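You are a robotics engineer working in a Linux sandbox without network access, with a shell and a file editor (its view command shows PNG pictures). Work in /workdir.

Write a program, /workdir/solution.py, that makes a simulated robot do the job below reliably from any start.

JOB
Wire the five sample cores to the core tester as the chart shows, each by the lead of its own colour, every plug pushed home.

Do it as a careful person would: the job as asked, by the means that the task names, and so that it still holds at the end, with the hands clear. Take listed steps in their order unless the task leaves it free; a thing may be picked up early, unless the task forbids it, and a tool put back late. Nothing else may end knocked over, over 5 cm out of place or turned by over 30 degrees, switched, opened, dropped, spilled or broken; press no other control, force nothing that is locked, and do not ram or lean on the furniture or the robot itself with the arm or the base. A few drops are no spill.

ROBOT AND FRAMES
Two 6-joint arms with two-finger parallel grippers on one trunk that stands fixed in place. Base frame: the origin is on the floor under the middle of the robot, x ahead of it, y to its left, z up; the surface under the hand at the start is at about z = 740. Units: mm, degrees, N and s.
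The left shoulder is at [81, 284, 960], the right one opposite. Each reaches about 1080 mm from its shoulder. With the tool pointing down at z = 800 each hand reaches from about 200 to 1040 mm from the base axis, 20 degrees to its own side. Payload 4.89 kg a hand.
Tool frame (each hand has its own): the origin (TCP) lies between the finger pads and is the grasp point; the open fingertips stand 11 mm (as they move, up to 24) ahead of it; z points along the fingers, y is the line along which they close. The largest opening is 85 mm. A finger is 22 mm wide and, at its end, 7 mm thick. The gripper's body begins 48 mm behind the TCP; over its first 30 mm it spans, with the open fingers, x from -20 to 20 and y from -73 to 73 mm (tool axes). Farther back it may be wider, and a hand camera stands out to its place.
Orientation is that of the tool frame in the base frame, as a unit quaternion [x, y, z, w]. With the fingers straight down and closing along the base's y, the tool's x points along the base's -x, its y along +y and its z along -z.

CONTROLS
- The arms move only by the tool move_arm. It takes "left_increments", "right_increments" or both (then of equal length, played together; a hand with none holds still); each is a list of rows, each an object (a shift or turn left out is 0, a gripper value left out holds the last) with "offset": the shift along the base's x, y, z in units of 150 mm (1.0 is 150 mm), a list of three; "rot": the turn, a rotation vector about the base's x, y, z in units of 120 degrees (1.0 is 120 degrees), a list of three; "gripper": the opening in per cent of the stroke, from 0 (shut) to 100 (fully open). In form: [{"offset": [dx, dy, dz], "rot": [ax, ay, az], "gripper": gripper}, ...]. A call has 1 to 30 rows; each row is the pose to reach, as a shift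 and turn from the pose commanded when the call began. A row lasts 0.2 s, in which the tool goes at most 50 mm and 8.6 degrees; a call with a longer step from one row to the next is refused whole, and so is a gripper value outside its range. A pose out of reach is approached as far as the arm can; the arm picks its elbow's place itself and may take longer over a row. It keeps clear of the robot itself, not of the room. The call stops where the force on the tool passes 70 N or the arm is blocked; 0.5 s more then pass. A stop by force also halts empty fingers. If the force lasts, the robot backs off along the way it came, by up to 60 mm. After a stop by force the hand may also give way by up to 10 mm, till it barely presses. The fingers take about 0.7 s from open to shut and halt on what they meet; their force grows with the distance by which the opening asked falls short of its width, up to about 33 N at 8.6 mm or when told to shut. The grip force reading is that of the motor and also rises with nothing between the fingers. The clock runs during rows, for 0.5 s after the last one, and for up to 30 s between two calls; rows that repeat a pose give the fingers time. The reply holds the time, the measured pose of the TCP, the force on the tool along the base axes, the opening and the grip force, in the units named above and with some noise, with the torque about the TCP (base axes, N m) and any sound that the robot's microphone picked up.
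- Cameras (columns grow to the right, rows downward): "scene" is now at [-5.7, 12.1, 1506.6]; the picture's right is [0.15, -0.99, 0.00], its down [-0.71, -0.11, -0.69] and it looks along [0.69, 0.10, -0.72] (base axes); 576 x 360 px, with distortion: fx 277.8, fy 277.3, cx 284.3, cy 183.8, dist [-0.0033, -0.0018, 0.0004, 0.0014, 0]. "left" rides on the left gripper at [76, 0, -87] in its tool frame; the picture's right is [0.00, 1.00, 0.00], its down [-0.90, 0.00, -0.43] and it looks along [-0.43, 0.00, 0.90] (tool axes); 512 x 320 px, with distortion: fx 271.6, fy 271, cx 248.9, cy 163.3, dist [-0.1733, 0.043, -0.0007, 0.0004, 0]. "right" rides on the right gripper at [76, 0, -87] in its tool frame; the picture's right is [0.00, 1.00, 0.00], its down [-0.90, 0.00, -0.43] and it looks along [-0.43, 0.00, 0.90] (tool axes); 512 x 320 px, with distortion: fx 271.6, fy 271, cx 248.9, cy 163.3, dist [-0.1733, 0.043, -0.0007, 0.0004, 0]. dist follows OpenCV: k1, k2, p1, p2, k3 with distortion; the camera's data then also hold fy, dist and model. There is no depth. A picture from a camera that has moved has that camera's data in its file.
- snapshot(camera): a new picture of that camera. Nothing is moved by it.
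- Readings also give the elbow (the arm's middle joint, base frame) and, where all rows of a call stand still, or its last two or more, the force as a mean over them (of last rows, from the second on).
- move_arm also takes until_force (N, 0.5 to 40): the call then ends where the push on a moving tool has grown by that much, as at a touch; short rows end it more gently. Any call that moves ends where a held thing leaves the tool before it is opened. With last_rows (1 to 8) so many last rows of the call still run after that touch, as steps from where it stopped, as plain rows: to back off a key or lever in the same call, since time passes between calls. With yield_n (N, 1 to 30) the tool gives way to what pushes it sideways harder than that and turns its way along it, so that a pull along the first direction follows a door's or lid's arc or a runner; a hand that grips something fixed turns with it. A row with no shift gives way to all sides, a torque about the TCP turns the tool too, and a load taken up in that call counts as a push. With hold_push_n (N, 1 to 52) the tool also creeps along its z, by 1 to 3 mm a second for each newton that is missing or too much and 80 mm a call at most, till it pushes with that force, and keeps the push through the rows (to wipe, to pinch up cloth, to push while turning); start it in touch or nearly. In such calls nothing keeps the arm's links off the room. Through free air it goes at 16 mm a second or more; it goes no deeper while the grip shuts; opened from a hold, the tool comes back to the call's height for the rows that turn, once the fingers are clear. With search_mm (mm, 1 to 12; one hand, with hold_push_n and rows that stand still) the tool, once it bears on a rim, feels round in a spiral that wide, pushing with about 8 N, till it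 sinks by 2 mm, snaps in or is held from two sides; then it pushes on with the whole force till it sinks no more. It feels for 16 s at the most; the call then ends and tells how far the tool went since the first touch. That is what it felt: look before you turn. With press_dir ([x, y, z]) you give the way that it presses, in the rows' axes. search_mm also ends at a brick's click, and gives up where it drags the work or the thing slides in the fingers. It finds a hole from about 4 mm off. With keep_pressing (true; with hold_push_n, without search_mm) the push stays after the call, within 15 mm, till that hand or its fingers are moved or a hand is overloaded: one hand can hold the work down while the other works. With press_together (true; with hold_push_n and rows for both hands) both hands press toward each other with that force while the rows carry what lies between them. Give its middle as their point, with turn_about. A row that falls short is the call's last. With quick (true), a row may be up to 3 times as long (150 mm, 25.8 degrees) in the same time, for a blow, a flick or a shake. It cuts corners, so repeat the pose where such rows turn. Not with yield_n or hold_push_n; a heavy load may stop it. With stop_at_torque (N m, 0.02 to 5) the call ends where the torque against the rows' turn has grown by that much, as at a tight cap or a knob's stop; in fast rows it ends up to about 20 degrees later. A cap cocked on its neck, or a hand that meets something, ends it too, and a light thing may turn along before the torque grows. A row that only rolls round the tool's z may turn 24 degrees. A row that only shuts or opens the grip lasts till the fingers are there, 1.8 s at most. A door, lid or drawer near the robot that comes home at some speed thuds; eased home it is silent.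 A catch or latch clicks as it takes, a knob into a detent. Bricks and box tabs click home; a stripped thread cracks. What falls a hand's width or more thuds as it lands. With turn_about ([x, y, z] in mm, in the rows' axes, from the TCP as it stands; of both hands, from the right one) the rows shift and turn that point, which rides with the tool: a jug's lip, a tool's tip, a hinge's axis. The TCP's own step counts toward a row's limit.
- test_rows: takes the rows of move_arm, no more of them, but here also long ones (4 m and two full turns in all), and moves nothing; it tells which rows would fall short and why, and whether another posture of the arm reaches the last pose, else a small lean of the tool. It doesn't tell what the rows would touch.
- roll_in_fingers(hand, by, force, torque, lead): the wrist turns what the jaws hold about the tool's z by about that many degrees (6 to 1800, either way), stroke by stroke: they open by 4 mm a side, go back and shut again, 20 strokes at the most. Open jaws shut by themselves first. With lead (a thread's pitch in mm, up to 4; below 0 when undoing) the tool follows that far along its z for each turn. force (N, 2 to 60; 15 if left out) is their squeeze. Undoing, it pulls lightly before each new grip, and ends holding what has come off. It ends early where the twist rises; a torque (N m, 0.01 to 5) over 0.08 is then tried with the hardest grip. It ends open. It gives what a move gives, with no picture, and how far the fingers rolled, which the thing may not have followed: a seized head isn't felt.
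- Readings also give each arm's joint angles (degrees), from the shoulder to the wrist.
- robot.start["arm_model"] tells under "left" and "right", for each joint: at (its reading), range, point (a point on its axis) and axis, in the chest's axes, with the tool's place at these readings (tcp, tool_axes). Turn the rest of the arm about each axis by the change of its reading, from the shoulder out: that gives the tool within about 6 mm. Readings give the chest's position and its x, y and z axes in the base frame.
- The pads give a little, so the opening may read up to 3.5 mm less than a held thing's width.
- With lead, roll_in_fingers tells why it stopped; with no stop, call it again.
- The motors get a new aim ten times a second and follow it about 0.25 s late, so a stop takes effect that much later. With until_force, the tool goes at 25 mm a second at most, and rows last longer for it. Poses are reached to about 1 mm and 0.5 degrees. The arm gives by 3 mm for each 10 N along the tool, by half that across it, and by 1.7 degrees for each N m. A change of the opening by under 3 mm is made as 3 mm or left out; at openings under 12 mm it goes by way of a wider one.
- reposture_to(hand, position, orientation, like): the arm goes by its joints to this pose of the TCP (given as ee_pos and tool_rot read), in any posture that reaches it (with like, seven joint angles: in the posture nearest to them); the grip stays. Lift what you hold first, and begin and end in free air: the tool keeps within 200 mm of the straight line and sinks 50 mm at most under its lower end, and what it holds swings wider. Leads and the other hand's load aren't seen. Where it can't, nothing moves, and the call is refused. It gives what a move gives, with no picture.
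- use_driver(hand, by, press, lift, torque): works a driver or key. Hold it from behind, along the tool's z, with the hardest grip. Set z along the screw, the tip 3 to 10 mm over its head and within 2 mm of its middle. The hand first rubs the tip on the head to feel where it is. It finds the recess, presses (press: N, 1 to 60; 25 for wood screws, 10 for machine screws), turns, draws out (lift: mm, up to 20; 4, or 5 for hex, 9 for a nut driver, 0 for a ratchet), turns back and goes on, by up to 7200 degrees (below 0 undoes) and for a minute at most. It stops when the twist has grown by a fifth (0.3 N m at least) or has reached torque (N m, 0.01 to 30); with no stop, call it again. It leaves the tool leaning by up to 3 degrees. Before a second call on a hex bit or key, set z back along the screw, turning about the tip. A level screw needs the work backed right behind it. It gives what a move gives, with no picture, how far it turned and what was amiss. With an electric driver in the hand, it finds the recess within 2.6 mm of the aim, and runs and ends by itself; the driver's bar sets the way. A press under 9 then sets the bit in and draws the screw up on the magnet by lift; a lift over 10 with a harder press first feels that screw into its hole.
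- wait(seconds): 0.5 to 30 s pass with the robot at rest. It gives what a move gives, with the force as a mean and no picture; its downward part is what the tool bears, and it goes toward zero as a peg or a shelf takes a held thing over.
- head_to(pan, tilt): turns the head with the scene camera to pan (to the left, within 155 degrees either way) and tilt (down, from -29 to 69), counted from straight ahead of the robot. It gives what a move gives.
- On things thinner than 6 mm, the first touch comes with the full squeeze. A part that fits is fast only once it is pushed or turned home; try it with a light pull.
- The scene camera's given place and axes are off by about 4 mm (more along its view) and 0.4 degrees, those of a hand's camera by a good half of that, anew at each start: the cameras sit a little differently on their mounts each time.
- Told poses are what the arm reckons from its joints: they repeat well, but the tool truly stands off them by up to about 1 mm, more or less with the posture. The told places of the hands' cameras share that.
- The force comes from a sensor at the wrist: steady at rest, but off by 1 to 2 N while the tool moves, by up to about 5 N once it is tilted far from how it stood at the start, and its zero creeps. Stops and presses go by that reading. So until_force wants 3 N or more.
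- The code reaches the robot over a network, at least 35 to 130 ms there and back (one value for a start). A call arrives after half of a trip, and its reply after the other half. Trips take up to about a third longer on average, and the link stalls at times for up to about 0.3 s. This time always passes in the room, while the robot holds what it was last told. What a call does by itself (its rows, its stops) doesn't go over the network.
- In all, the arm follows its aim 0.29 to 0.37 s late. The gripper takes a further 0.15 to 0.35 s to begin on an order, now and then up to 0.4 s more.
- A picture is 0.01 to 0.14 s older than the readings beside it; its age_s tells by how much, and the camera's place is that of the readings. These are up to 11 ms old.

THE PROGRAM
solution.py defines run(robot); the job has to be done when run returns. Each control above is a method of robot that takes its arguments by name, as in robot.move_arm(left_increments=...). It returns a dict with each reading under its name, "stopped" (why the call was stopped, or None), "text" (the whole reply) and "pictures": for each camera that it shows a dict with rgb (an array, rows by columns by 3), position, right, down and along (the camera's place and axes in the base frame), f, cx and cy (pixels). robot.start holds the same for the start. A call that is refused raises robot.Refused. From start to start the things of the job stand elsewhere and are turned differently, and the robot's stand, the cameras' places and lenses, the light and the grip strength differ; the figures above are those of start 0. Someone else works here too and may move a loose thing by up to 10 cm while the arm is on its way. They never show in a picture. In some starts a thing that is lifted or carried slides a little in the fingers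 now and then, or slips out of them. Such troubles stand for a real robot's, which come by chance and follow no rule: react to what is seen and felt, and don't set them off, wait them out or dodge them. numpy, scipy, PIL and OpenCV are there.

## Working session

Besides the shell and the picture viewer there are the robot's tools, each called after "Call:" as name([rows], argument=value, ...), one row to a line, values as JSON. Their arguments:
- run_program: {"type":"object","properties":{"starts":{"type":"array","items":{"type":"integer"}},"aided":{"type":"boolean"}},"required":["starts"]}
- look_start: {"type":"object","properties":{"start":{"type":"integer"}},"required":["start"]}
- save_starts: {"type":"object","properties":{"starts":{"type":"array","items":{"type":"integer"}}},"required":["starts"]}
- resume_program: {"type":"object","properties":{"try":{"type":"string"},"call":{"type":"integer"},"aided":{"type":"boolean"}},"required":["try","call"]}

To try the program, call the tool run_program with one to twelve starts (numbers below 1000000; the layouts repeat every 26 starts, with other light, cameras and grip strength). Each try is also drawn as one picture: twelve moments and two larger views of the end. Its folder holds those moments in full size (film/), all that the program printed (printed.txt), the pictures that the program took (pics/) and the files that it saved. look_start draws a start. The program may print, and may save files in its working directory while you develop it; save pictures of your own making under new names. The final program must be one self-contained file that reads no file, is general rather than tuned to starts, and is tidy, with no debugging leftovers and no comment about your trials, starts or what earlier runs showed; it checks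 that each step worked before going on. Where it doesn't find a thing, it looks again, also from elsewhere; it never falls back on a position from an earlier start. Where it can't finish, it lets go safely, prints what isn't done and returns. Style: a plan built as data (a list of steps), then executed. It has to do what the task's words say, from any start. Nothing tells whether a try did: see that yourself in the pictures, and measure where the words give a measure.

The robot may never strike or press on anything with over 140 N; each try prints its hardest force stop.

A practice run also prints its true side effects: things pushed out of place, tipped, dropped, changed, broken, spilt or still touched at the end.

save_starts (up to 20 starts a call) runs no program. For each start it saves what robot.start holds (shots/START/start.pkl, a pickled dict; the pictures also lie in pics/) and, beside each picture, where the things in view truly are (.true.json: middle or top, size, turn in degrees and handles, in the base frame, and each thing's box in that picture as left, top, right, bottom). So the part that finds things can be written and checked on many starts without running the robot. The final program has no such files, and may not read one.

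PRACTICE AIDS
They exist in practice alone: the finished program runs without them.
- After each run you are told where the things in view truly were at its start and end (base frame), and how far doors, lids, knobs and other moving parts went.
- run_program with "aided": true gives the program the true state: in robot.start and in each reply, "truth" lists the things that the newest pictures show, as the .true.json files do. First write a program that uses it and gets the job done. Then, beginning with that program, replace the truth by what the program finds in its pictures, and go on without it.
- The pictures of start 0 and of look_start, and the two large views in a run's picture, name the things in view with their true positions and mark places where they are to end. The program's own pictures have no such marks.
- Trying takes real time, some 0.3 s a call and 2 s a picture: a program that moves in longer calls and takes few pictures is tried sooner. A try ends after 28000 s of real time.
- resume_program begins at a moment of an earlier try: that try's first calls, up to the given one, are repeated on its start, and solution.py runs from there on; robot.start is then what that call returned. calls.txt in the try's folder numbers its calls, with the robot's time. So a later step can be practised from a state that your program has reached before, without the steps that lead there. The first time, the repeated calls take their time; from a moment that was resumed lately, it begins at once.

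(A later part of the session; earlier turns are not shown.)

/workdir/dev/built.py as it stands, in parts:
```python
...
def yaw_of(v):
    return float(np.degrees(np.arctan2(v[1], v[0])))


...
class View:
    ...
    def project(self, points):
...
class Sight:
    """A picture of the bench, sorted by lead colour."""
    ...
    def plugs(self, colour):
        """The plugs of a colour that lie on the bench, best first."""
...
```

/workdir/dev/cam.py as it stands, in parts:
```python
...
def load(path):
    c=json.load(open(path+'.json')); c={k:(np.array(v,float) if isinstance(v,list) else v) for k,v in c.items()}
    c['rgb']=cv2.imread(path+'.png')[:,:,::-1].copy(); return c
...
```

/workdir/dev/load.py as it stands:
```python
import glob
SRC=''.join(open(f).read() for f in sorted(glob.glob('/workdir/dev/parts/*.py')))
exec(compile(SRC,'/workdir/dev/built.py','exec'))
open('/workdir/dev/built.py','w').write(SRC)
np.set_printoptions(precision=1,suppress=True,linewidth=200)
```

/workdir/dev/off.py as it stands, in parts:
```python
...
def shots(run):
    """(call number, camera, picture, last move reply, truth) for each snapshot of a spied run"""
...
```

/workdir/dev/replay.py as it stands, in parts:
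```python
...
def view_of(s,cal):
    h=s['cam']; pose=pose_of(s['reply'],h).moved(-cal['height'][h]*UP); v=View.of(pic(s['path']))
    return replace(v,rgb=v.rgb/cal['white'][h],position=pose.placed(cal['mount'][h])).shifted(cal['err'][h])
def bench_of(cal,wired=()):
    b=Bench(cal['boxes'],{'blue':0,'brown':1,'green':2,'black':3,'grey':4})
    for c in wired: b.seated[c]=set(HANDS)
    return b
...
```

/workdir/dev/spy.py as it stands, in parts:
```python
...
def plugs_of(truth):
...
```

```bash
cd /workdir; cat dev/parts/5_job.py
```

```text
# ---------------------------------------------------------------- the steps

class Job:
    """What is known about the bench, and the steps that can be taken. The left hand serves the sample."""

    def __init__(self, robot):
        self.rig = Rig(robot)
        self.bench = self.survey = None
        self.held, self.taken = {}, {}
        self.moves = Counter()
        self.survey_is_fresh = False
        self.doubts, self.unsure, self.extra_pushes = None, set(), Counter()

    # ---- looking

    def spot_boxes(self):
        found = {}
        for x, y in ((740, 40), (740, 200), (740, -120), (640, 40), (820, 40)):
            self.rig.travel({hand: [pose_at(x, y + 150 * SIDE[hand], 890, pitch=25)] for hand in HANDS}, opening=OPEN)
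            for hand in set(HANDS) - set(found):
                box, score = spot_box(self.rig.look(hand), POLARITY[hand])
                if score > 3.3:
                    found[hand] = box
            if len(found) == 2:
                return found
        raise Setback("the sample and the tester were not both found")

    def measure_boxes(self):
        """Find the sockets, and with them how the hands' cameras sit."""
        rig = self.rig
        pads, views = {hand: [] for hand in HANDS}, {hand: [] for hand in HANDS}
        rig.travel({hand: [pose_at(660, 40 + 250 * SIDE[hand], 900, pitch=-28)] for hand in HANDS}, opening=OPEN)
        for opening in (OPEN, 26):
            rig.set_opening(HANDS, opening)
            for hand in HANDS:
                pads[hand].append((rig.look_in_tool_frame(hand), rig.width(hand)))
        rough = self.spot_boxes()
        for back, left, z, pitch in ((135, 0, 890, 25), (45, 35, 860, 20), (45, -35, 860, 20), (60, 0, 835, 35)):
            rig.travel({hand: [Pose(box.middle - back * box.inward + left * box.leftward, box.yaw, pitch).at_height(z)]
                        for hand, box in rough.items()})
            for hand in HANDS:
                views[hand].append(rig.look(hand))
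        rig.travel({hand: [rig.pose(hand).at_height(CRUISE)] for hand in HANDS})
        fits = {hand: calibrate(pads[hand], views[hand], rough[hand], POLARITY[hand]) for hand in HANDS}
        if min(agreement for _, _, agreement in fits.values()) < 0.7:
            raise Setback("the sockets could not be measured")
        boxes = {}
        for hand, (error, box, _) in fits.items():
            rig.camera_error[hand], rig.height_error[hand] = error, box.middle[2] - TABLE - SOCKET_HEIGHT
            boxes[hand] = Box(box.middle - rig.height_error[hand] * UP, box.yaw)
            view = views[hand][0].shifted(error)
            ground = np.median(view.rgb[bench_mask(view, [box])], axis=0)
            rig.white[hand] = ground / ground.mean()
        self.bench = Bench(boxes, core_sockets(views["left"][0].shifted(fits["left"][0]), fits["left"][1]))

    def sight(self, hand):
        return Sight(self.rig.look(hand), self.bench.boxes.values())

    def survey_bench(self):
        """Find the loose leads. Where a plug is missing, look again from elsewhere, and into its sockets."""
        rig, bench, sights = self.rig, self.bench, []
        for spots in (((-22, 230), (-177, 230)), ((-177, 430), (-22, 430), (-22, 110), (-177, 110))):
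            for ahead, aside in spots:
                poses = {hand: Pose(bench.front + [ahead, aside * SIDE[hand], 0], pitch=-8) for hand in HANDS}
                rig.travel({hand: [rig.pose(hand).at_height(950), pose.at_height(950)] for hand, pose in poses.items()},
                           opening=GRIP_OPENING)
                sights += [self.sight(hand) for hand in HANDS]
            self.survey = Survey(sights, bench.front, {colour: 2 - len(bench.seated[colour]) for colour in COLOURS})
            missing = [colour for colour in COLOURS if len(self.survey.plugs[colour]) + len(bench.seated[colour]) < 2]
            if not missing:
                break
        else:
            for (colour, hand), out in self.look_at_sockets().items():
                if colour in missing and out is not None:
                    bench.seated[colour].add(hand)
        self.survey_is_fresh = True

    def confirm(self, planned):
        """Check that the loose plugs still lie where they did when the plan was made."""
        if not self.survey_is_fresh:
            self.survey_bench()
        for colour in COLOURS:
            if colour not in self.bench.wired and not all(
                    any(distance(plug, seen) < 7 for seen in self.survey.plugs[colour]) for plug in planned.plugs[colour]):
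                raise Setback(f"the {colour} lead has moved")

    def look_at_sockets(self):
        """For each colour and hand, how far the plug stands out of its socket, or None where none is seen."""
        rig, bench = self.rig, self.bench
        rig.travel({hand: [Pose(box.middle - 20 * box.inward, box.yaw).at_height(CRUISE + 15)]
                    for hand, box in bench.boxes.items()}, opening=OPEN)
        views = {hand: rig.look(hand) for hand in HANDS}
        return {(colour, hand): standing_out(views[hand], bench.home(colour, hand))
                for colour in COLOURS for hand in HANDS}

    def inspect(self):
        """Note the plugs that were not heard to snap in or do not look home, with how far they stand out."""
        self.doubts = {(colour, hand): out or 0.0 for (colour, hand), out in self.look_at_sockets().items()
                       if hand in self.bench.seated[colour] and self.extra_pushes[colour, hand] < 2
                       and (out is None or out > 2.2 or (colour, hand) in self.unsure)}
        self.unsure.clear()

    # ---- taking plugs

    def aside(self, hand):
        """Where an idle hand is out of the other one's way."""
        return Pose(self.bench.front + [-250, 540 * SIDE[hand], 0]).at_height(CRUISE + 80)

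    def hover(self, poses):
        """Bring hands down to poses over the bench."""
        poses = {hand: poses.get(hand) or self.aside(hand) for hand in HANDS}
        self.survey_is_fresh = False
        self.rig.travel({hand: [pose.at_height(max(CRUISE + 20, pose.position[2])), pose]
                         for hand, pose in poses.items()}, opening=GRIP_OPENING)

    def viewpoint(self, plug):
        """A pose just over a plug, and a little ahead so that the fingers do not hide it."""
        pose = drawn_back(self.bench.grasp(plug, self.bench.roll_for(plug)), HOVER)
        return next((ahead for ahead in (pose.moved(step * plug.axis) for step in (22, 14))
                     if self.bench.clearance(ahead) > 0), pose)

    def locate(self, hand, plug):
        for seen in self.sight(hand).plugs(plug.colour):
            if distance(seen, plug) < 20 and seen.axis @ plug.axis > 0.9 and self.bench.roll_for(seen) is not None:
                return seen
        raise self.failure(plug, "is not where it was seen")

    def failure(self, plug, reason):
        """Note the place where a plug could not be taken well."""
        self.bench.failed.append(plug)
        return Setback(f"the {plug.colour} plug {reason}")

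    def close_on(self, hand, plug, roll=0, raised=0.0, tolerance=2.0):
        """Reach down over a plug and shut the fingers; returns how far above the bench's limit they stayed."""
        rig, pose = self.rig, self.bench.grasp(plug, roll, raised)
        spread = (GRIP_OPENING / 2 - PLUG_RADIUS) * np.sin(np.radians(abs(roll)))
        rig.move({hand: [pose.moved(spread * UP)]}, until_force=4)
        short = max(rig.pose(hand).position[2] - pose.position[2] - spread, 0)
        if raised + short > tolerance:
            raise self.failure(plug, "has something in the way beside it")
        settle = short if short > 1.2 else -0.04 * abs(roll)
        rig.move({hand: [pose.moved(settle * UP)]}, opening=0, rest=3)
        if not self.has_plug(hand):
            raise self.failure(plug, f"is not held alone: the fingers shut to {rig.width(hand):.0f} mm")
        return raised + short

    def has_plug(self, hand):
        return 11 < self.rig.width(hand) < 14.3

    def note_grip(self, hand, plug):
        pose = self.rig.pose(hand)
        self.held[hand], self.taken[hand] = Grip(plug.colour, pose.local(plug.middle), pose.pitch), plug

    def pick_up(self, plugs):
        """Grip one plug of a lead as well as can be, or both of them firmly."""
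        bench, plugs = self.bench, dict(plugs)
        self.hover({hand: self.viewpoint(plug) for hand, plug in plugs.items()})
        for hand in sorted(plugs, key=lambda hand: -abs(bench.roll_for(plugs[hand]))):
            plug = self.locate(hand, plugs[hand])
            roll, clutter = bench.roll_for(plug), Planner(bench, self.survey).clutter(plug.colour)
            upright = abs(roll) <= UPRIGHT_ROLL
            raised = OVER_CABLE if upright and finger_room(plug, clutter) < 1 else 0.0
            self.rig.travel({hand: [drawn_back(bench.grasp(plug, roll, raised), HOVER - 5)]})
            raised = self.close_on(hand, plug, roll, raised, HIGHEST_PINCH if upright else 2.0)
            if len(plugs) == 2 and (raised > 2 or abs(roll) > FIRM_ROLL):
                place = bench.firm_spot(plug, roll, plugs[OTHER[hand]], clutter if upright else NOTHING)
                if place is None:
                    raise self.failure(plug, "has no room beside it")
                self.regrip(hand, plug, place, roll, 12 if upright else 1)
                plug = place
            plugs[hand] = plug
        for hand, plug in plugs.items():
            self.note_grip(hand, plug)

    def regrip(self, hand, plug, place, roll, lift):
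        """Shift a plug that is held only by its upper half to a place with room, and grip it anew."""
        rig, start = self.rig, self.rig.pose(hand)
        end = start.moved(place.middle - plug.middle)
        rig.travel({hand: [start.moved(lift * UP), end.moved(lift * UP), end.moved(UP)]}, stride=8)
        if not self.has_plug(hand):
            raise self.failure(plug, "slipped while it was shifted")
        rig.set_opening([hand], GRIP_OPENING)
        roll = np.clip(roll, -FIRM_ROLL, FIRM_ROLL)
        rig.travel({hand: [self.bench.grasp(place, roll).moved(2 * UP)]})
        self.close_on(hand, place, roll)

    def take_seated(self, colour, hand, out):
        """Grip a plug that stands so far out of its socket."""
        home = self.bench.home(colour, hand)
        plug = replace(home, middle=home.at(-out))
        self.hover({hand: drawn_back(self.bench.grasp(plug), HOVER)})
        try:
            self.close_on(hand, plug, tolerance=3.0)
        finally:
            if self.rig.width(hand) < 14.3:
                self.bench.seated[colour].discard(hand)
        self.note_grip(hand, plug)

    # ---- moving plugs

    def middle_of(self, hand):
        return self.rig.pose(hand).placed(self.held[hand].middle)

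    def check_held(self):
        for hand, grip in self.held.items():
            if not self.has_plug(hand):
                raise Setback(f"the {grip.colour} plug slipped out of the {hand} hand")

    def convey(self, paths, **options):
        """Move hands with their plugs, which have to stay in the fingers."""
        self.rig.travel(paths, **options)
        self.check_held()

    def tug(self, paths, force=7):
        """Move the plugs as far as their lead follows easily; returns whether they got there."""
        stopped = self.rig.move(paths, until_force=force)
        self.check_held()
        return not stopped

    def lift(self, height):
        """Raise the plugs, giving the cable a little slack."""
        poses = {hand: self.rig.pose(hand) for hand in self.held}
        self.convey({hand: [drawn_back(pose, height).moved(-4 * heading(pose.yaw))] for hand, pose in poses.items()},
                    stride=15)

    def back_off(self):
        """Draw the plugs back along their axes, out of their sockets if they are in."""
        poses = {hand: self.rig.pose(hand) for hand in self.held}
        self.rig.move({hand: [pose.moved(-30 * heading(pose.yaw))] for hand, pose in poses.items()}, stride=3)

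    def above(self, hand, place, height=25):
        return self.held[hand].pose(place.middle + height * UP, yaw_of(place.axis), self.bench.roll_for(place) or 0)

    def drag_to(self, hand, place):
        """Take one plug to a place over the bench; its lead follows."""
        self.moves[place.colour] += 1
        self.tug({hand: [self.above(hand, place)]}, 8)

    def lay_afresh(self, hand, place):
        """Lift a lead by one plug until it hangs free, and lay it out toward a place."""
        self.moves[place.colour] += 1
        foot, yaw = place.at(10 - LEAD_LENGTH), yaw_of(place.axis)
        arc = [self.held[hand].pose(foot + 475 * (np.cos(a) * place.axis + np.sin(a) * UP), yaw, dip=-25 * np.sin(a))
               for a in np.radians(np.arange(80, 5, -12))]
        start, top = self.rig.pose(hand), arc[0].moved(70 * UP)
        halfway = replace(start, position=(start.position + top.position) / 2, roll=0.0)
        if not self.tug({hand: [halfway, top]}, 10):
            raise Setback(f"the {place.colour} lead is held back")
        self.rig.rest(4)
        self.convey({hand: arc}, stride=15)
        self.tug({hand: [self.above(hand, place)]}, 8)

    def put_down(self):
        for hand in self.held:
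            pose = self.rig.pose(hand)
            self.rig.move({hand: [pose.moved((LYING + 0.5 - self.middle_of(hand)[2]) * UP)]}, until_force=4)
        self.let_go()

    def let_go(self):
        """Open the fingers and take the hands up and away."""
        rig = self.rig
        low = [hand for hand in HANDS if hand in self.held or rig.pose(hand).position[2] < CRUISE - 20]
        self.held = {}
        self.withdraw(low)

    def withdraw(self, hands):
        self.rig.set_opening(hands, GRIP_OPENING)
        backs = {hand: drawn_back(self.rig.pose(hand), HOVER) for hand in hands}
        self.rig.move({hand: [pose, pose.at_height(max(CRUISE, pose.position[2]))] for hand, pose in backs.items()},
                      stride=25)

    def draw_clear(self):
        """Stretch a lead along the boxes, draw it out from under the wired ones and raise it over them."""
        bench = self.bench
        middles = np.array([self.middle_of(hand) for hand in HANDS])
        centre = middles.mean(0) * [1, 1, 0] + (LYING + 55) * UP
        centre[0] = min(centre[0], bench.front[0] - 90)
        apex = min([bench.loops[colour].apex for colour in bench.wired], default=np.inf)
        stations = [centre]
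        if middles[:, 0].max() > apex - 20:
            stations.append(np.array([max(min(centre[0], apex - 60), bench.front[0] - 285), *centre[1:]]))
        paths = {hand: [grip.pose(station + [0, SIDE[hand] * (LEAD_LENGTH / 2 - 9), 0], 90 * SIDE[hand])
                        for station in stations] for hand, grip in self.held.items()}
        if self.tug(paths):
            self.tug({hand: [paths[hand][-1].moved(40 * UP), self.before_socket(hand, 220, 125)] for hand in HANDS})

    def before_socket(self, hand, back, up=0.0, left=0.0, dip=0.0):
        """The pose in which the middle of the plug in a hand is so far from its socket."""
        grip, box = self.held[hand], self.bench.boxes[hand]
        middle = self.bench.sockets[grip.colour][hand] - back * box.inward + up * UP + left * box.leftward
        return grip.pose(middle, box.yaw, dip=dip)

    def measure_grips(self):
        """See how the plugs sit in the fingers, against two stretches of bench."""
        views = {hand: [] for hand in self.held}
        for back, up in ((135, 50), (105, 40)):
            self.convey({hand: [self.before_socket(hand, back, up, dip=grip.pitch + 12)]
                         for hand, grip in self.held.items()}, until_force=12)
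            for hand in self.held:
                views[hand].append(self.rig.look_in_tool_frame(hand))
        for hand, grip in self.held.items():
            middle, pitch = fit_held_plug(views[hand], grip.middle, grip.pitch)
            usable = max(pitch, 2.0)
            self.held[hand] = Grip(grip.colour, middle + PIN_TIP * (level_axis(pitch) - level_axis(usable)), usable)
            if usable - pitch > 9 or self.bench.clearance(self.before_socket(hand, HOME)) < -3:
                raise Setback(f"the {grip.colour} plug sits badly in the {hand} hand")

    def line_up(self):
        self.convey({hand: [self.before_socket(hand, PIN_TIP + 11, 30), self.before_socket(hand, PIN_TIP + 11)]
                     for hand in self.held}, stride=12)

    # ---- plugging in

    def feel_for_socket(self, hand):
        """Enter the pin into its socket; where it meets the panel instead, try a little beside that."""
        rig, inward = self.rig, self.bench.boxes[hand].inward
        for attempt, (up, left) in enumerate(PROBES):
            if attempt:
                start = self.before_socket(hand, PIN_TIP + 6, up, left)
                back = rig.pose(hand).moved((start.position - rig.pose(hand).position) @ inward * inward)
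                self.convey({hand: [back, start]})
            rig.move({hand: [self.before_socket(hand, PIN_TIP - 8.5, up, left)]}, stride=1.4, until_force=12)
            self.check_held()
            if self.depth(hand) > 5.5:
                return
            if not attempt:
                self.learn_from_touch(hand)
        raise Setback(f"the {hand} hand did not find the socket")

    def learn_from_touch(self, hand):
        """The pin is on the panel: that tells the plug's place along the line of sight, which the camera does not."""
        grip = self.held[hand]
        sight = unit(grip.middle - self.rig.mount[hand])
        self.held[hand] = replace(grip, middle=grip.middle - sight * self.depth(hand) / (sight @ level_axis(grip.pitch)))

    def depth(self, hand):
        """How far the pin is in its socket."""
        way = self.middle_of(hand) - self.bench.sockets[self.held[hand].colour][hand]
        return way @ self.bench.boxes[hand].inward + PIN_TIP

    def push_home(self, hand):
        """Push until the plug snaps in, then ease off."""
        rig, inward = self.rig, self.bench.boxes[hand].inward.tolist()
        for force in (26, 36):
            rig.move({hand: [rig.pose(hand)]}, hold_push_n=force, press_dir=inward, rest=8)
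            snapped = rig.heard_snap()
            if snapped:
                break
        rig.move({hand: [rig.pose(hand)]}, hold_push_n=3, press_dir=inward, rest=5)
        self.check_held()
        if not snapped and self.depth(hand) < PIN_TIP - HOME - 7:
            raise Setback(f"the plug in the {hand} hand did not go in")
        if not snapped and not self.extra_pushes[self.held[hand].colour, hand]:
            self.unsure.add((self.held[hand].colour, hand))

    def count_extra_push(self, colour, hand):
        self.doubts = None
        self.extra_pushes[colour, hand] += 1

    def leave_seated(self):
        for hand, grip in self.held.items():
            self.bench.seated[grip.colour].add(hand)
        self.bench.failed.clear()
        self.doubts = None
        self.let_go()
        if self.unsure:
            raise Setback("a plug was not heard to snap in")

    # ---- ending and starting over

    def holding(self):
        """The hands that still have something between their fingers."""
        return [hand for hand in self.held if self.rig.width(hand) > 2.5]

    def take_empty_hands_away(self):
        empty = [hand for hand in self.held if hand not in self.holding()]
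        self.held = {hand: self.held[hand] for hand in self.holding()}
        self.withdraw(empty)
        self.rig.move({hand: [self.aside(hand)] for hand in empty})

    def carry_back(self):
        """Take the plugs back to the bench, and note that it did not go well from there."""
        places = {hand: self.resting_place(hand) for hand in self.held}
        self.bench.failed += places.values()
        poses = {hand: self.rig.pose(hand) for hand in self.held}
        self.rig.move({hand: [poses[hand].at_height(max(poses[hand].position[2], 850)), self.above(hand, place, 85),
                              self.above(hand, place)] for hand, place in places.items()}, until_force=15)

    def resting_place(self, hand):
        """Where a plug was picked up; for one that came out of a socket, the bench beside the boxes."""
        plug = self.taken[hand]
        beside = self.bench.front * [1, 1, 0] + [-190, 250 * SIDE[hand], LYING]
        return plug if plug.middle[2] < LYING + 5 else Plug(plug.colour, beside, heading(90 * SIDE[hand]))

    def park(self):
        y = self.bench.front[1] if self.bench else 0
        self.rig.move({hand: [self.rig.pose(hand).at_height(1000), pose_at(690, y + 170 * SIDE[hand], 1020, pitch=12)]
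                       for hand in HANDS}, opening=OPEN)


# ---------------------------------------------------------------- the plan

PROBES = [(0, 0), (0, 0), (2.8, 0), (-2.8, 0), (0, 2.5), (0, -2.5), (5.6, 0), (-5.6, 0)]
MAX_PLANS, PATIENCE, MAX_MOVES = 70, 4, 8
Step = namedtuple("Step", "action arguments", defaults=[()])


def wiring_steps(job, colour):
    plugs = sorted(job.survey.plugs[colour], key=lambda plug: -plug.middle[1])
    return [Step(job.confirm, (job.survey,)),
            Step(job.pick_up, (dict(zip(HANDS, plugs)),)),
            Step(job.lift, (40,)),
            Step(job.draw_clear),
            Step(job.measure_grips),
            Step(job.line_up),
            *[Step(action, (hand,)) for action in (job.feel_for_socket, job.push_home) for hand in HANDS],
            Step(job.leave_seated)]


def moving_steps(job, move):
    hand = job.bench.hand_for(move.handle)
    return [Step(job.pick_up, ({hand: move.handle},)),
            Step(job.lift, (25,)),
            Step(job.lay_afresh if move.afresh else job.drag_to, (hand, move.place)),
            Step(job.put_down)]


def unplugging_steps(job, planner, colour, hand):
    return [Step(job.take_seated, (colour, hand, 0.0)),
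            Step(job.back_off),
            Step(job.lift, (60,)),
            Step(job.lay_afresh, (hand, planner.best_lane(job.bench.home(colour, hand), hand))),
            Step(job.put_down)]


def pressing_steps(job, colour, hand, out):
    return [Step(job.count_extra_push, (colour, hand)),
            Step(job.take_seated, (colour, hand, out)),
            Step(job.push_home, (hand,)),
            Step(job.leave_seated)]


def make_plan(job):
    """The steps that can be planned from what is known now; none when there is nothing more to do."""
    bench = job.bench
    if bench is None:
        return [Step(job.measure_boxes)]
    finished = len(bench.wired) == len(COLOURS)
    if job.unsure or finished and job.doubts is None:
        return [Step(job.inspect)]
    if job.doubts or finished:
        return [step for end, out in job.doubts.items() for step in pressing_steps(job, *end, out)]
    if not job.survey_is_fresh:
        return [Step(job.survey_bench)]
    planner, plugs = Planner(bench, job.survey), job.survey.plugs
    for colour in planner.order:
        if bench.seated[colour] and job.moves[colour] < MAX_MOVES:
            return unplugging_steps(job, planner, colour, *bench.seated[colour])
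    for colour in planner.order:
        limit = PATIENCE if planner.is_possible(plugs[colour]) else MAX_MOVES
        move = not planner.is_ready(plugs[colour]) and job.moves[colour] < limit and planner.best_move(colour)
        if move:
            return moving_steps(job, move)
    return [step for colour in planner.order if planner.is_possible(plugs[colour])
            for step in wiring_steps(job, colour)]


def recovery_steps(job):
    """The steps that empty the hands. A lead that has lost one hand may hang off the bench, so it is hoisted."""
    holding = job.holding()
    if not holding:
        return [Step(job.let_go)]
    carry = Step(job.carry_back)
    if len(holding) < len(job.held):
        hand = holding[0]
        carry = Step(job.lay_afresh, (hand, Planner(job.bench, job.survey).best_lane(job.taken[hand], hand)))
    return [Step(job.take_empty_hands_away), Step(job.back_off), carry, Step(job.put_down)]


def execute(plan):
    """Take the steps of a plan; returns whether all of them worked."""
    for step in plan:
        try:
            step.action(*step.arguments)
        except Setback as setback:
            print(f"{step.action.__name__}: {setback}")
            return False
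    return True


def run(robot):
    job = Job(robot)
    for _ in range(MAX_PLANS):
        plan = make_plan(job)
        if not plan:
            break
        if not execute(plan) and not any(execute(recovery_steps(job)) for _ in range(2)):
            execute([Step(job.let_go)])
    execute([Step(job.park)])
    missing = [colour for colour in COLOURS if job.bench is None or colour not in job.bench.wired]
    print(f"Not wired: {', '.join(missing)}." if missing else "All five cores are wired.")
```

```bash
cd /workdir; cat dev/show.py; cat dev/summ.py; cat dev/trial.py; ls runs | tail -20; grep -n "did not find" runs/018_start54/trace.txt runs/018_start82/trace.txt
```

```text
"""show.py RUN [from to]: one line for each call"""
import sys,pickle; sys.path.insert(0,'/workdir/dev')
from load import *; from spy import plugs_of
def pose_of(r,h):
    rig=Rig.__new__(Rig); rig.readings=r; rig.height_error={h:0}; return rig.pose(h)
def inhand(e,h):
    r=e['reply']; p=pose_of(r,h); c,m,pitch=e['held'][h]
    T=[t for t in plugs_of(r.get('truth')) if t[0]==c and np.linalg.norm(t[1]-p.position)<60]
    if not T: return None
    t=T[0]; d=(p.local(t[1])-m)@pose_at(0,0,0,pitch=pitch).axes.T
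    return d,t[3],p
if __name__=='__main__':
    L=pickle.load(open(sys.argv[1]+'/spy.pkl','rb')); a,b=map(int,sys.argv[2:4]) if len(sys.argv)>2 else (0,9999)
    for e in L:
        if not a<=e['n']<=b: continue
        r=e['reply']
        if e['name']!='move_arm': print(e['n'],e['tag'],e['name'],e['kw']); continue
        if 0: print(e['n'],e['tag'],'snap',e['kw']['camera']); continue
        s=f"{e['n']} {e['tag'].split('/')[-1]}"
        for h in HANDS:
            if h+'_increments' in e['kw']:
                p=pose_of(r,h); s+=f" | {h[0]} {p.position} {p.angles.round().astype(int)} F{np.round(r[h+'_ft_force']).astype(int)} w{r[h+'_width']}"
                if h in e['held'] and (q:=inhand(e,h)): s+=f" ih{q[0]} t{q[1]}"
        print(s.replace('  ',' '),(r['stopped'] or '')[:80],*[l for l in r['text'].splitlines() if l.startswith('heard')])
"""summ.py RUN...: setbacks, in-hand changes and odd probes"""
import sys,pickle; sys.path.insert(0,'/workdir/dev')
from load import *; from show import inhand,pose_of; from spy import plugs_of
for run in sys.argv[1:]:
    L=pickle.load(open(run+'/spy.pkl','rb')); T=open(run+'/trace.txt').read().splitlines()
    last=[e for e in L if e['name']!='snapshot'][-1]
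    print('==',run,'t=%.0f'%last['reply']['time_s'],'calls',len(L),'drags',sum('drag_to' in l for l in T),'|',open(run+'/printed.txt').read().splitlines()[-1])
    for i,l in enumerate(T):
        if 'SETBACK' in l and 'has moved' not in l: print('  ',[x for x in T[:i] if x.startswith('#')][-1][:40],l.strip()[:110])
        if 'doubts' in l and '[]' not in l: print('  ',l[:200])
    prev={}
    for e in L:
        if e['name']=='snapshot': continue
        r=e['reply']
        if r['stopped'] and not e['tag'].endswith(('close_on','put_down')): print('   stop',e['n'],e['tag'],r['stopped'][:70])
        for h in HANDS:
            if h not in e['held']: prev.pop(h,None); continue
            if not 11<r[h+'_width']<14.3 and 'let_go' not in e['tag']: print('   width',e['n'],e['tag'],h,r[h+'_width'])
            q=inhand(e,h)
            if q is None: continue
            p=q[2]; t=[t for t in plugs_of(r['truth']) if t[0]==e['held'][h][0] and np.linalg.norm(t[1]-p.position)<60][0]
            cur=np.r_[p.local(t[1]),t[3]-p.pitch]
            if h in prev and (np.abs(cur-prev[h])>[2.2,2.2,2.2,4]).any(): print('   slide',e['n'],e['tag'],h,t[0],(cur-prev[h]))
            prev[h]=cur
            if e['tag']=='line_up' and (np.abs(q[0]-[0,0,1])>[3,2,2]).any() or e['tag']=='line_up' and abs(t[3]-90)>3: print('   lineup',e['n'],h,t[0],q[0],t[3])
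"""Practice wrapper: runs the built program through the spy and tags each call with the step that made it."""
import sys,pickle,traceback,time; sys.path.insert(0,'/workdir/dev')
import load as L, numpy as np, shutil
from spy import Spy
def run(robot):
    spy=Spy(robot); shutil.copy('/workdir/dev/built.py','built.py'); T=open('trace.txt','w'); spy.stack=[]; spy.extra=[]
    import json; from dataclasses import replace
    F=json.load(open('/workdir/dev/faults.json')); key='%.0f'%robot.start['left_ee_pos'][0]; print('key',key,file=T); todo=list(F.get(key,[]))
    def inject(job,name):
        if not todo or todo[0][0]!=name or len(job.held)<todo[0][3]: return
        _,kind,hand,_=todo.pop(0); hands=[h for h in job.held if hand in(h,'any')]
        print('   FAULT',name,kind,hands,file=T,flush=True)
        if kind=='drop':
            job.rig.set_opening(hands,24); job.rig.set_opening(hands,0)
        elif kind!='skip':
            for h in hands: g=job.held[h]; job.held[h]=replace(g,middle=g.middle+np.array(kind,float))
    def wrapm(cls,name):
        f=getattr(cls,name)
        def g(self,*a,**k):
            spy.stack.append(name); spy.job=self
            if len(spy.stack)==1: print('#%d t=%.0f'%(spy.n,spy.last['time_s']),name,*[{h:(p.colour,p.middle[:2].round(),round(L.yaw_of(p.axis))) for h,p in x.items()} if isinstance(x,dict) else (x.middle[:2].round() if isinstance(x,L.Plug) else '' if isinstance(x,L.Survey) else x) for x in a],file=T,flush=True)
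            try:
                out=f(self,*a,**k)
                if len(spy.stack)==1: inject(self,name)
                return out
            except L.Setback as e:
                if len(spy.stack)==1: print('   SETBACK',e,file=T,flush=True)
                raise
            finally:
                spy.stack.pop()
                if name=='measure_boxes' and self.bench: pickle.dump(dict(boxes=self.bench.boxes,sockets=self.bench.sockets,err=self.rig.camera_error,white=self.rig.white,mount=self.rig.mount,height=self.rig.height_error),open('cal.pkl','wb'))
                if name=='measure_grips': print('    grips',{h:(g.middle.round(1).tolist(),round(g.pitch)) for h,g in self.held.items()},file=T,flush=True)
                if name=='inspect': print('    doubts',self.doubts,file=T,flush=True)
                if name=='survey_bench' and self.survey: print('   ',{c:[(p.middle[:2].round().astype(int).tolist(),round(p.score,2)) for p in P] for c,P in self.survey.plugs.items() if P},file=T,flush=True)
        g.__name__=name; setattr(cls,name,g)
    for name,f in list(vars(L.Job).items()):
        if callable(f) and not name.startswith('_') and name not in('has_plug','middle_of','before_socket','depth','check_held','viewpoint','above','resting_place','note_grip','sight','convey','failure','tug','holding','aside'): wrapm(L.Job,name)
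    try: L.run(spy)
    finally: spy.save()
016_start13
016_start8
017_start1
017_start16
017_start3
017_start6
017_start8
017_start9
018_start111
018_start144
018_start171
018_start199
018_start227
018_start254
018_start281
018_start308
018_start335
018_start362
018_start54
018_start82
runs/018_start54/trace.txt:27:   SETBACK the right hand did not find the socket
runs/018_start82/trace.txt:53:   SETBACK the right hand did not find the socket
```

```bash
cd /workdir; sed -n 14,32p runs/018_start54/trace.txt; sed -n 42,56p runs/018_start82/trace.txt; grep -n -B3 -A3 "not where" runs/018_start144/trace.txt
```

```text
#55 t=80 push_home left
#57 t=84 push_home right
#59 t=89 leave_seated
#61 t=93 confirm 
    {'brown': [([724, 332], 0.95), ([658, -182], 0.94)], 'grey': [([608, -149], 0.95), ([652, 363], 0.94)], 'blue': [([843, -121], 0.98), ([859, 397], 0.98)], 'green': [([645, -109], 0.97), ([697, 405], 0.97)]}
#67 t=97 pick_up {'left': ('blue', array([859., 397.]), 87), 'right': ('blue', array([ 843., -121.]), -92)}
#86 t=130 lift 40
#87 t=131 draw_clear
#89 t=147 measure_grips
    grips {'left': ([-13.1, -0.1, 23.2], 6), 'right': ([-8.3, -0.5, 22.9], 6)}
#95 t=155 line_up
#96 t=158 feel_for_socket left
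#97 t=161 feel_for_socket right
   SETBACK the right hand did not find the socket
#112 t=190 take_empty_hands_away
#112 t=190 back_off
#113 t=193 carry_back
#114 t=201 put_down
#118 t=208 survey_bench
#130 t=246 leave_seated
#132 t=250 confirm 
    {'grey': [([616, 283], 0.91), ([647, -233], 0.9)], 'green': [([625, -109], 0.99), ([695, 405], 0.98)]}
#138 t=254 pick_up {'left': ('green', array([695., 405.]), 82), 'right': ('green', array([ 625., -110.]), -99)}
#152 t=278 lift 40
#153 t=280 draw_clear
#155 t=294 measure_grips
    grips {'left': ([-8.6, -0.1, 21.1], 6), 'right': ([-8.6, -0.7, 20.7], 6)}
#161 t=301 line_up
#162 t=304 feel_for_socket left
#163 t=307 feel_for_socket right
   SETBACK the right hand did not find the socket
#178 t=336 take_empty_hands_away
#178 t=336 back_off
#179 t=339 carry_back
36-#136 t=207 let_go
37-#136 t=207 confirm 
38-#136 t=207 pick_up {'left': ('black', array([626., 757.]), -176), 'right': ('black', array([ 872., -255.]), -86)}
39:   SETBACK the black plug is not where it was seen
40-#142 t=221 let_go
41-#144 t=226 survey_bench
42-    {'black': [([873, -255], 0.98), ([736, 756], 0.77)], 'grey': [([647, -215], 0.92), ([626, 303], 0.9)], 'blue': [([732, -241], 0.99), ([752, 277], 0.96)]}
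43-#162 t=243 confirm 
44-#162 t=243 pick_up {'left': ('black', array([736., 756.]), -176), 'right': ('black', array([ 873., -255.]), -86)}
45:   SETBACK the black plug is not where it was seen
46-#168 t=257 let_go
47-#170 t=261 survey_bench
48-    {'black': [([874, -255], 0.98), ([736, 756], 0.76)], 'grey': [([647, -214], 0.93), ([625, 304], 0.92)], 'blue': [([732, -241], 0.99), ([752, 278], 0.96)]}
```

```bash
cd /workdir; cat runs/018_start144/trace.txt | cut -c1-260 | sed -n 1,75p; cat dev/replay.py
```

```text
key 543
#0 t=0 measure_boxes
#23 t=18 survey_bench
    {'brown': [([818, -334], 0.98), ([778, 175], 0.92)], 'black': [([873, -254], 0.97), ([736, 754], 0.7)], 'grey': [([648, -214], 0.9), ([626, 302], 0.89)], 'blue': [([731, -239], 0.99), ([760, 276], 0.96)], 'green': [([700, -123], 0.99), ([816, 372], 0.94)]}
#41 t=32 confirm 
#41 t=32 pick_up {'left': ('brown', array([778., 175.]), 108), 'right': ('brown', array([ 818., -334.]), -93)}
#50 t=52 lift 40
#51 t=54 draw_clear
#53 t=73 measure_grips
    grips {'left': ([-8.7, -0.0, 21.0], 6), 'right': ([-8.5, -0.3, 20.7], 6)}
#59 t=80 line_up
#60 t=83 feel_for_socket left
#61 t=86 feel_for_socket right
#62 t=90 push_home left
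#64 t=94 push_home right
#66 t=99 leave_seated
#68 t=103 confirm 
    {'black': [([872, -253], 0.98), ([625, 755], 0.75)], 'grey': [([647, -215], 0.93), ([626, 303], 0.92)], 'blue': [([731, -239], 0.99), ([760, 276], 0.96)], 'green': [([699, -123], 0.99), ([816, 372], 0.93)]}
   SETBACK the black lead has moved
#86 t=118 let_go
#86 t=118 confirm 
#86 t=118 pick_up {'left': ('green', array([816., 372.]), 76), 'right': ('green', array([ 699., -123.]), -89)}
#100 t=145 lift 40
#101 t=146 draw_clear
#103 t=163 measure_grips
    grips {'left': ([-8.3, 0.4, 21.1], 6), 'right': ([-8.1, -0.3, 20.8], 6)}
#109 t=171 line_up
#110 t=174 feel_for_socket left
#111 t=177 feel_for_socket right
#112 t=181 push_home left
#114 t=185 push_home right
#116 t=190 leave_seated
#118 t=194 confirm 
    {'black': [([872, -255], 0.98), ([626, 757], 0.8)], 'grey': [([647, -215], 0.92), ([625, 303], 0.91)], 'blue': [([731, -241], 0.99), ([752, 277], 0.96)]}
   SETBACK the blue lead has moved
#136 t=207 let_go
#136 t=207 confirm 
#136 t=207 pick_up {'left': ('black', array([626., 757.]), -176), 'right': ('black', array([ 872., -255.]), -86)}
   SETBACK the black plug is not where it was seen
#142 t=221 let_go
#144 t=226 survey_bench
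    {'black': [([873, -255], 0.98), ([736, 756], 0.77)], 'grey': [([647, -215], 0.92), ([626, 303], 0.9)], 'blue': [([732, -241], 0.99), ([752, 277], 0.96)]}
#162 t=243 confirm 
#162 t=243 pick_up {'left': ('black', array([736., 756.]), -176), 'right': ('black', array([ 873., -255.]), -86)}
   SETBACK the black plug is not where it was seen
#168 t=257 let_go
#170 t=261 survey_bench
    {'black': [([874, -255], 0.98), ([736, 756], 0.76)], 'grey': [([647, -214], 0.93), ([625, 304], 0.92)], 'blue': [([732, -241], 0.99), ([752, 278], 0.96)]}
#188 t=280 pick_up {'right': ('black', array([ 874., -255.]), -87)}
#193 t=294 lift 25
#194 t=295 drag_to right [630.  34.]
#195 t=298 put_down
#198 t=303 survey_bench
    {'black': [([837, -216], 0.95), ([829, 295], 0.93)], 'grey': [([625, 303], 0.93), ([648, -215], 0.9)], 'blue': [([732, -240], 0.99), ([752, 277], 0.96)]}
#204 t=310 confirm 
#204 t=310 pick_up {'left': ('black', array([829., 295.]), 107), 'right': ('black', array([ 837., -216.]), -93)}
#223 t=343 lift 40
#224 t=345 draw_clear
#226 t=364 measure_grips
    grips {'left': ([-8.3, -0.1, 22.6], 6), 'right': ([-8.9, -0.7, 22.3], 6)}
#232 t=371 line_up
#233 t=374 feel_for_socket left
#234 t=377 feel_for_socket right
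#235 t=381 push_home left
#237 t=385 push_home right
#239 t=390 leave_seated
#241 t=394 confirm 
    {'grey': [([647, -215], 0.89), ([626, 303], 0.89)], 'blue': [([732, -241], 0.99), ([752, 277], 0.96)]}
#247 t=398 pick_up {'left': ('grey', array([625., 303.]), 92), 'right': ('grey', array([ 648., -215.]), -88)}
#256 t=414 lift 40
#257 t=415 draw_clear
#259 t=429 measure_grips
    grips {'left': ([-8.3, -0.4, 21.3], 6), 'right': ([-8.5, 0.3, 20.9], 6)}
#265 t=436 line_up
#266 t=439 feel_for_socket left
"""Rebuilds the bench and a survey from a spied run."""
import sys,pickle,glob; sys.path.insert(0,'/workdir/dev')
from load import *; from off import *; from spy import plugs_of; from show import pose_of
def view_of(s,cal):
    h=s['cam']; pose=pose_of(s['reply'],h).moved(-cal['height'][h]*UP); v=View.of(pic(s['path']))
    return replace(v,rgb=v.rgb/cal['white'][h],position=pose.placed(cal['mount'][h])).shifted(cal['err'][h])
def bench_of(cal,wired=()):
    b=Bench(cal['boxes'],{'blue':0,'brown':1,'green':2,'black':3,'grey':4})
    for c in wired: b.seated[c]=set(HANDS)
    return b
def survey_of(run,a,b,wired=()):
    cal=pickle.load(open(run+'/cal.pkl','rb')); bench=bench_of(cal,wired)
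    sights=[Sight(view_of(s,cal),bench.boxes.values()) for s in shots(run) if a<=s['n']<=b]
    return bench,Survey(sights,bench.front,{c:0 if c in wired else 2 for c in COLOURS})
```

```bash
cd /workdir; python dev/show.py runs/018_start54 95 112 | cut -c1-220;  python dev/show.py runs/018_start82 161 178 | cut -c1-220
```

```text
95 measure_grips snapshot {'camera': 'right'}
96 line_up | l [824. 329.2 805.6] [0 6 0] F[0 0 0] w12.8 ih[-0.3 -0.  1.2] t90 | r [828.4 -67.1 804.9] [0 6 0] F[-1 0 1] w12.8 ih[-1.1 0.5 2. ] t96 
97 feel_for_socket | l [841.7 329.2 805.4] [0 6 0] F[-6 0 3] w12.8 ih[-0. -0.1 1.4] t90 
98 feel_for_socket | r [839.2 -66.2 804.8] [0 6 0] F[-2 0 1] w12.8 ih[-0.9 0.7 2.1] t96 stopped in row 13 (right hand): the force on the tool changed by as much as was 
99 feel_for_socket | r [833.6 -66.6 804.4] [0 7 0] F[0 1 1] w12.8 ih[0.2 1.1 0.7] t96 
100 feel_for_socket | r [843.9 -67.2 802.7] [0 6 0] F[-12 -1  1] w12.8 ih[0.1 0.8 1.6] t95 
101 feel_for_socket | r [836.6 -66.7 808.8] [0 7 0] F[-1 0 0] w12.8 ih[0.1 1.2 1.3] t96 
102 feel_for_socket | r [839.1 -66.5 807.3] [0 6 0] F[-2 0 1] w12.8 ih[-0.2 1.  0.9] t96 stopped in row 6 (right hand): the force on the tool changed by as much as was a
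103 feel_for_socket | r [833.8 -66.8 801.8] [0 7 0] F[-1 0 1] w12.8 ih[-0.  0.3 1.3] t96 
104 feel_for_socket | r [843.5 -67.1 802.5] [0 6 0] F[-1 1 1] w12.8 ih[0.5 0.7 1.7] t96 stopped in row 10 (right hand): the force on the tool changed by as much as was 
105 feel_for_socket | r [833.6 -64. 803.6] [0 6 0] F[-1 1 1] w12.8 ih[0.2 0.5 1.6] t96 
106 feel_for_socket | r [839.1 -64.5 803.6] [0 6 0] F[-3 0 0] w12.8 ih[-0.1 1.  1.7] t96 stopped in row 9 (right hand): the force on the tool changed by as much as was a
107 feel_for_socket | r [833.4 -69.2 804.4] [0 7 0] F[-1 1 1] w12.8 ih[0.3 0.5 0.7] t96 
108 feel_for_socket | r [839. -69.3 803.8] [0 6 0] F[-2 0 0] w12.8 ih[-0.2 0.9 1.4] t96 stopped in row 9 (right hand): the force on the tool changed by as much as was a
109 feel_for_socket | r [833.5 -66.4 809.9] [0 7 0] F[-2 0 0] w12.8 ih[0.3 0.8 1.3] t96 
110 feel_for_socket | r [839.2 -66.3 809.5] [0 6 0] F[-4 0 2] w12.8 ih[-0.2 0.8 0.8] t95 stopped in row 10 (right hand): the force on the tool changed by as much as was 
111 feel_for_socket | r [833. -67. 799.3] [0 7 0] F[-1 0 2] w12.8 ih[-0.2 0.4 0.8] t96 
112 feel_for_socket | r [839.1 -67. 799. ] [0 6 0] F[-2 0 1] w12.8 ih[-0.2 0.5 1.2] t96 stopped in row 9 (right hand): the force on the tool changed by as much as was a
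161 measure_grips snapshot {'camera': 'right'}
162 line_up | l [828.6 244.9 805.1] [0 6 0] F[0 0 0] w12.7 ih[-2.3 0.3 0.1] t91 | r [ 827.6 -108.5 804.3] [0 6 0] F[0 1 1] w12.7 ih[1.6 0.1 2.3] t97 
163 feel_for_socket | l [847. 244.5 804.4] [0 5 0] F[-3 -1 0] w12.7 ih[-2.6 0.7 0.8] t91 
164 feel_for_socket | r [ 837.4 -108.3 804.1] [-1 6 0] F[0 0 1] w12.7 ih[1. 0.2 1.6] t97 stopped in row 12 (right hand): the force on the tool changed by as much as was 
165 feel_for_socket | r [ 831.5 -107.9 805. ] [0 6 0] F[0 0 1] w12.7 ih[-0.2 0.7 2.5] t97 
166 feel_for_socket | r [ 837.4 -108.2 804.9] [0 6 0] F[-2 0 1] w12.7 ih[0. 1. 2.7] t97 stopped in row 9 (right hand): the force on the tool changed by as much as was a
167 feel_for_socket | r [ 832.1 -108.6 806.9] [0 6 0] F[-1 0 1] w12.7 ih[0.2 0.3 2.6] t97 
168 feel_for_socket | r [ 837.4 -108.3 807.9] [0 6 0] F[-2 0 1] w12.7 ih[0. 1. 2.7] t97 stopped in row 9 (right hand): the force on the tool changed by as much as was a
169 feel_for_socket | r [ 831.7 -108.8 801.6] [0 6 0] F[0 1 1] w12.7 ih[0.7 0.6 2.9] t97 
170 feel_for_socket | r [ 841.8 -108.7 799.9] [0 6 0] F[ 0 0 -3] w12.7 ih[0.7 0.6 2.8] t97 stopped in row 11 (right hand): the force on the tool changed by as much as was 
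171 feel_for_socket | r [ 831.4 -104.6 806.8] [0 7 0] F[-1 0 1] w12.7 ih[0.8 0.4 2.6] t98 
172 feel_for_socket | r [ 837.6 -105.5 805.7] [0 6 0] F[-2 0 1] w12.7 ih[-0.2 0.2 2.8] t97 stopped in row 10 (right hand): the force on the tool changed by as much as was 
173 feel_for_socket | r [ 830.9 -110.2 804.6] [0 6 0] F[-1 0 1] w12.7 ih[0.5 0.9 2.9] t97 
174 feel_for_socket | r [ 837.5 -110.7 805. ] [0 6 0] F[-2 0 1] w12.7 ih[0. 0.5 2.7] t97 stopped in row 9 (right hand): the force on the tool changed by as much as was a
175 feel_for_socket | r [ 831.3 -108.1 810.3] [-1 7 0] F[0 0 1] w12.7 ih[-0.1 0.9 3.1] t98 
176 feel_for_socket | r [ 837.6 -107.7 810.9] [0 6 0] F[-2 0 1] w12.7 ih[-0.1 0.5 2.7] t97 stopped in row 9 (right hand): the force on the tool changed by as much as was a
177 feel_for_socket | r [ 831.5 -108.2 798.7] [0 6 0] F[0 0 1] w12.7 ih[-0.2 0.9 2.8] t98 
178 feel_for_socket | r [ 841.6 -108.7 799.6] [0 6 0] F[0 0 1] w12.7 ih[-0.1 0.5 3. ] t97 stopped in row 11 (right hand): the force on the tool changed by as much as was 
```

```bash
cd /workdir; cat dev/off.py; python - <<'E'
import sys; sys.path.insert(0,'dev')
from replay import *
run='runs/018_start144'
S=[s for s in shots(run) if 23<=s['n']<=41]
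print([(s['n'],s['cam'],s['path']) for s in S])
cal=pickle.load(open(run+'/cal.pkl','rb')); print(cal['boxes'])
b=bench_of(cal)
for s in S:
    si=Sight(view_of(s,cal),b.boxes.values())
    print(s['n'],s['cam'],[(p.middle[:2].round(),round(yaw_of(p.axis)),round(p.score,2)) for p in si.plugs('black')],[ (t[1].round(),t[2]) for t in plugs_of(s['reply'].get('truth')) if t[0]=='black'])
E
```

```text
"""Offline helpers."""
import json,pickle,glob,cv2,numpy as np
def pic(path):
    c=json.load(open(path+'.json')); c['rgb']=cv2.imread(path+'.png')[:,:,::-1].copy(); return c
def shots(run):
    """(call number, camera, picture, last move reply, truth) for each snapshot of a spied run"""
    L=pickle.load(open(f'{run}/spy.pkl','rb')); files=[f[:-4] for f in sorted(glob.glob(f'{run}/pics/*.png'),key=lambda f:int(f.split('/')[-1].split('_')[0])) if '/000_' not in f]
    snaps=[e for e in L if e['name']=='snapshot']; files=files[len(files)-len(snaps):] if len(files)>len(snaps) else files
    out=[];last=None;i=0
    for e in L:
        if e['name']=='snapshot':
            out.append(dict(n=e['n'],cam=e['kw']['camera'],path=files[i],reply=last,truth=e['reply'].get('truth'),notes=e['notes'],tag=e.get('tag'))); i+=1
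        else: last=e['reply']
    return out
[(25, 'left', 'runs/018_start144/pics/028_left'), (26, 'right', 'runs/018_start144/pics/029_right'), (28, 'left', 'runs/018_start144/pics/031_left'), (29, 'right', 'runs/018_start144/pics/032_right'), (31, 'left', 'runs/018_start144/pics/035_left'), (32, 'right', 'runs/018_start144/pics/036_right'), (34, 'left', 'runs/018_start144/pics/038_left'), (35, 'right', 'runs/018_start144/pics/039_right'), (37, 'left', 'runs/018_start144/pics/041_left'), (38, 'right', 'runs/018_start144/pics/042_right'), (40, 'left', 'runs/018_start144/pics/045_left'), (41, 'right', 'runs/018_start144/pics/046_right')]
{'left': Box(middle=array([874.7, 195.1, 785. ]), yaw=np.float64(-0.30833011405587435)), 'right': Box(middle=array([874.2, -75.3, 785. ]), yaw=np.float64(-0.20197036413065267))}
25 left [] [(array([836., 261., 746.]), 92.38594403038883), (array([ 873., -254.,  746.]), -87.61405596961119)]
26 right [(array([ 873., -254.]), -86, 0.97)] [(array([836., 261., 746.]), 92.38594403038883), (array([ 873., -254.,  746.]), -87.61405596961119)]
28 left [] [(array([836., 261., 746.]), 92.38594403038883), (array([ 873., -254.,  746.]), -87.61405596961119)]
29 right [] [(array([836., 261., 746.]), 92.38594403038883), (array([ 873., -254.,  746.]), -87.61405596961119)]
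31 left [(array([627., 757.]), -178, 0.7), (array([721., 761.]), 0, 0.64), (array([678., 759.]), -178, 0.61)] [(array([836., 261., 746.]), 92.38594403038883), (array([ 873., -254.,  746.]), -87.61405596961119)]
32 right [] [(array([836., 261., 746.]), 92.38594403038883), (array([ 873., -254.,  746.]), -87.61405596961119)]
34 left [(array([736., 754.]), -175, 0.7), (array([776., 759.]), -180, 0.63), (array([839., 760.]), 1, 0.63), (array([806., 759.]), 1, 0.61), (array([834., 261.]), 94, 0.6)] [(array([836., 261., 746.]), 92.38594403038883), (array([ 873., -254.,  746.]), -87.61405596961119)]
35 right [(array([ 873., -254.]), -86, 0.87)] [(array([836., 261., 746.]), 92.38594403038883), (array([ 873., -254.,  746.]), -87.61405596961119)]
37 left [] [(array([836., 261., 746.]), 92.38594403038883), (array([ 873., -254.,  746.]), -87.61405596961119)]
38 right [(array([ 872., -252.]), -86, 0.96)] [(array([836., 261., 746.]), 92.38594403038883), (array([ 873., -254.,  746.]), -87.61405596961119)]
40 left [] [(array([836., 261., 746.]), 92.38594403038883), (array([ 873., -254.,  746.]), -87.61405596961119)]
41 right [] [(array([836., 261., 746.]), 92.38594403038883), (array([ 873., -254.,  746.]), -87.61405596961119)]
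```

```bash
cd /workdir; python - <<'E'
import sys; sys.path.insert(0,'dev')
from replay import *
run='runs/018_start144'
S=[s for s in shots(run) if 23<=s['n']<=41 and s['cam']=='left']
cal=pickle.load(open(run+'/cal.pkl','rb'))
b=bench_of(cal)
rows=[]
for s in S[:1]+S[3:5]:
    v=view_of(s,cal); si=Sight(v,b.boxes.values())
    im=np.clip(v.rgb,0,255).astype(np.uint8)[:,:,::-1].copy()
    p=v.project(np.array([836,261,746.5])); cv2.circle(im,tuple(p.astype(int)),22,(0,0,255),1)
    m=cv2.cvtColor((si.maps['black']*255).astype(np.uint8),cv2.COLOR_GRAY2BGR); m[~si.mask]=(60,0,0)
    rows.append(np.hstack([im,m]))
cv2.imwrite('tmp/b144.png',cv2.resize(np.vstack(rows),None,fx=1.4,fy=1.4,interpolation=cv2.INTER_CUBIC))
E
```

```text
(no output)
```

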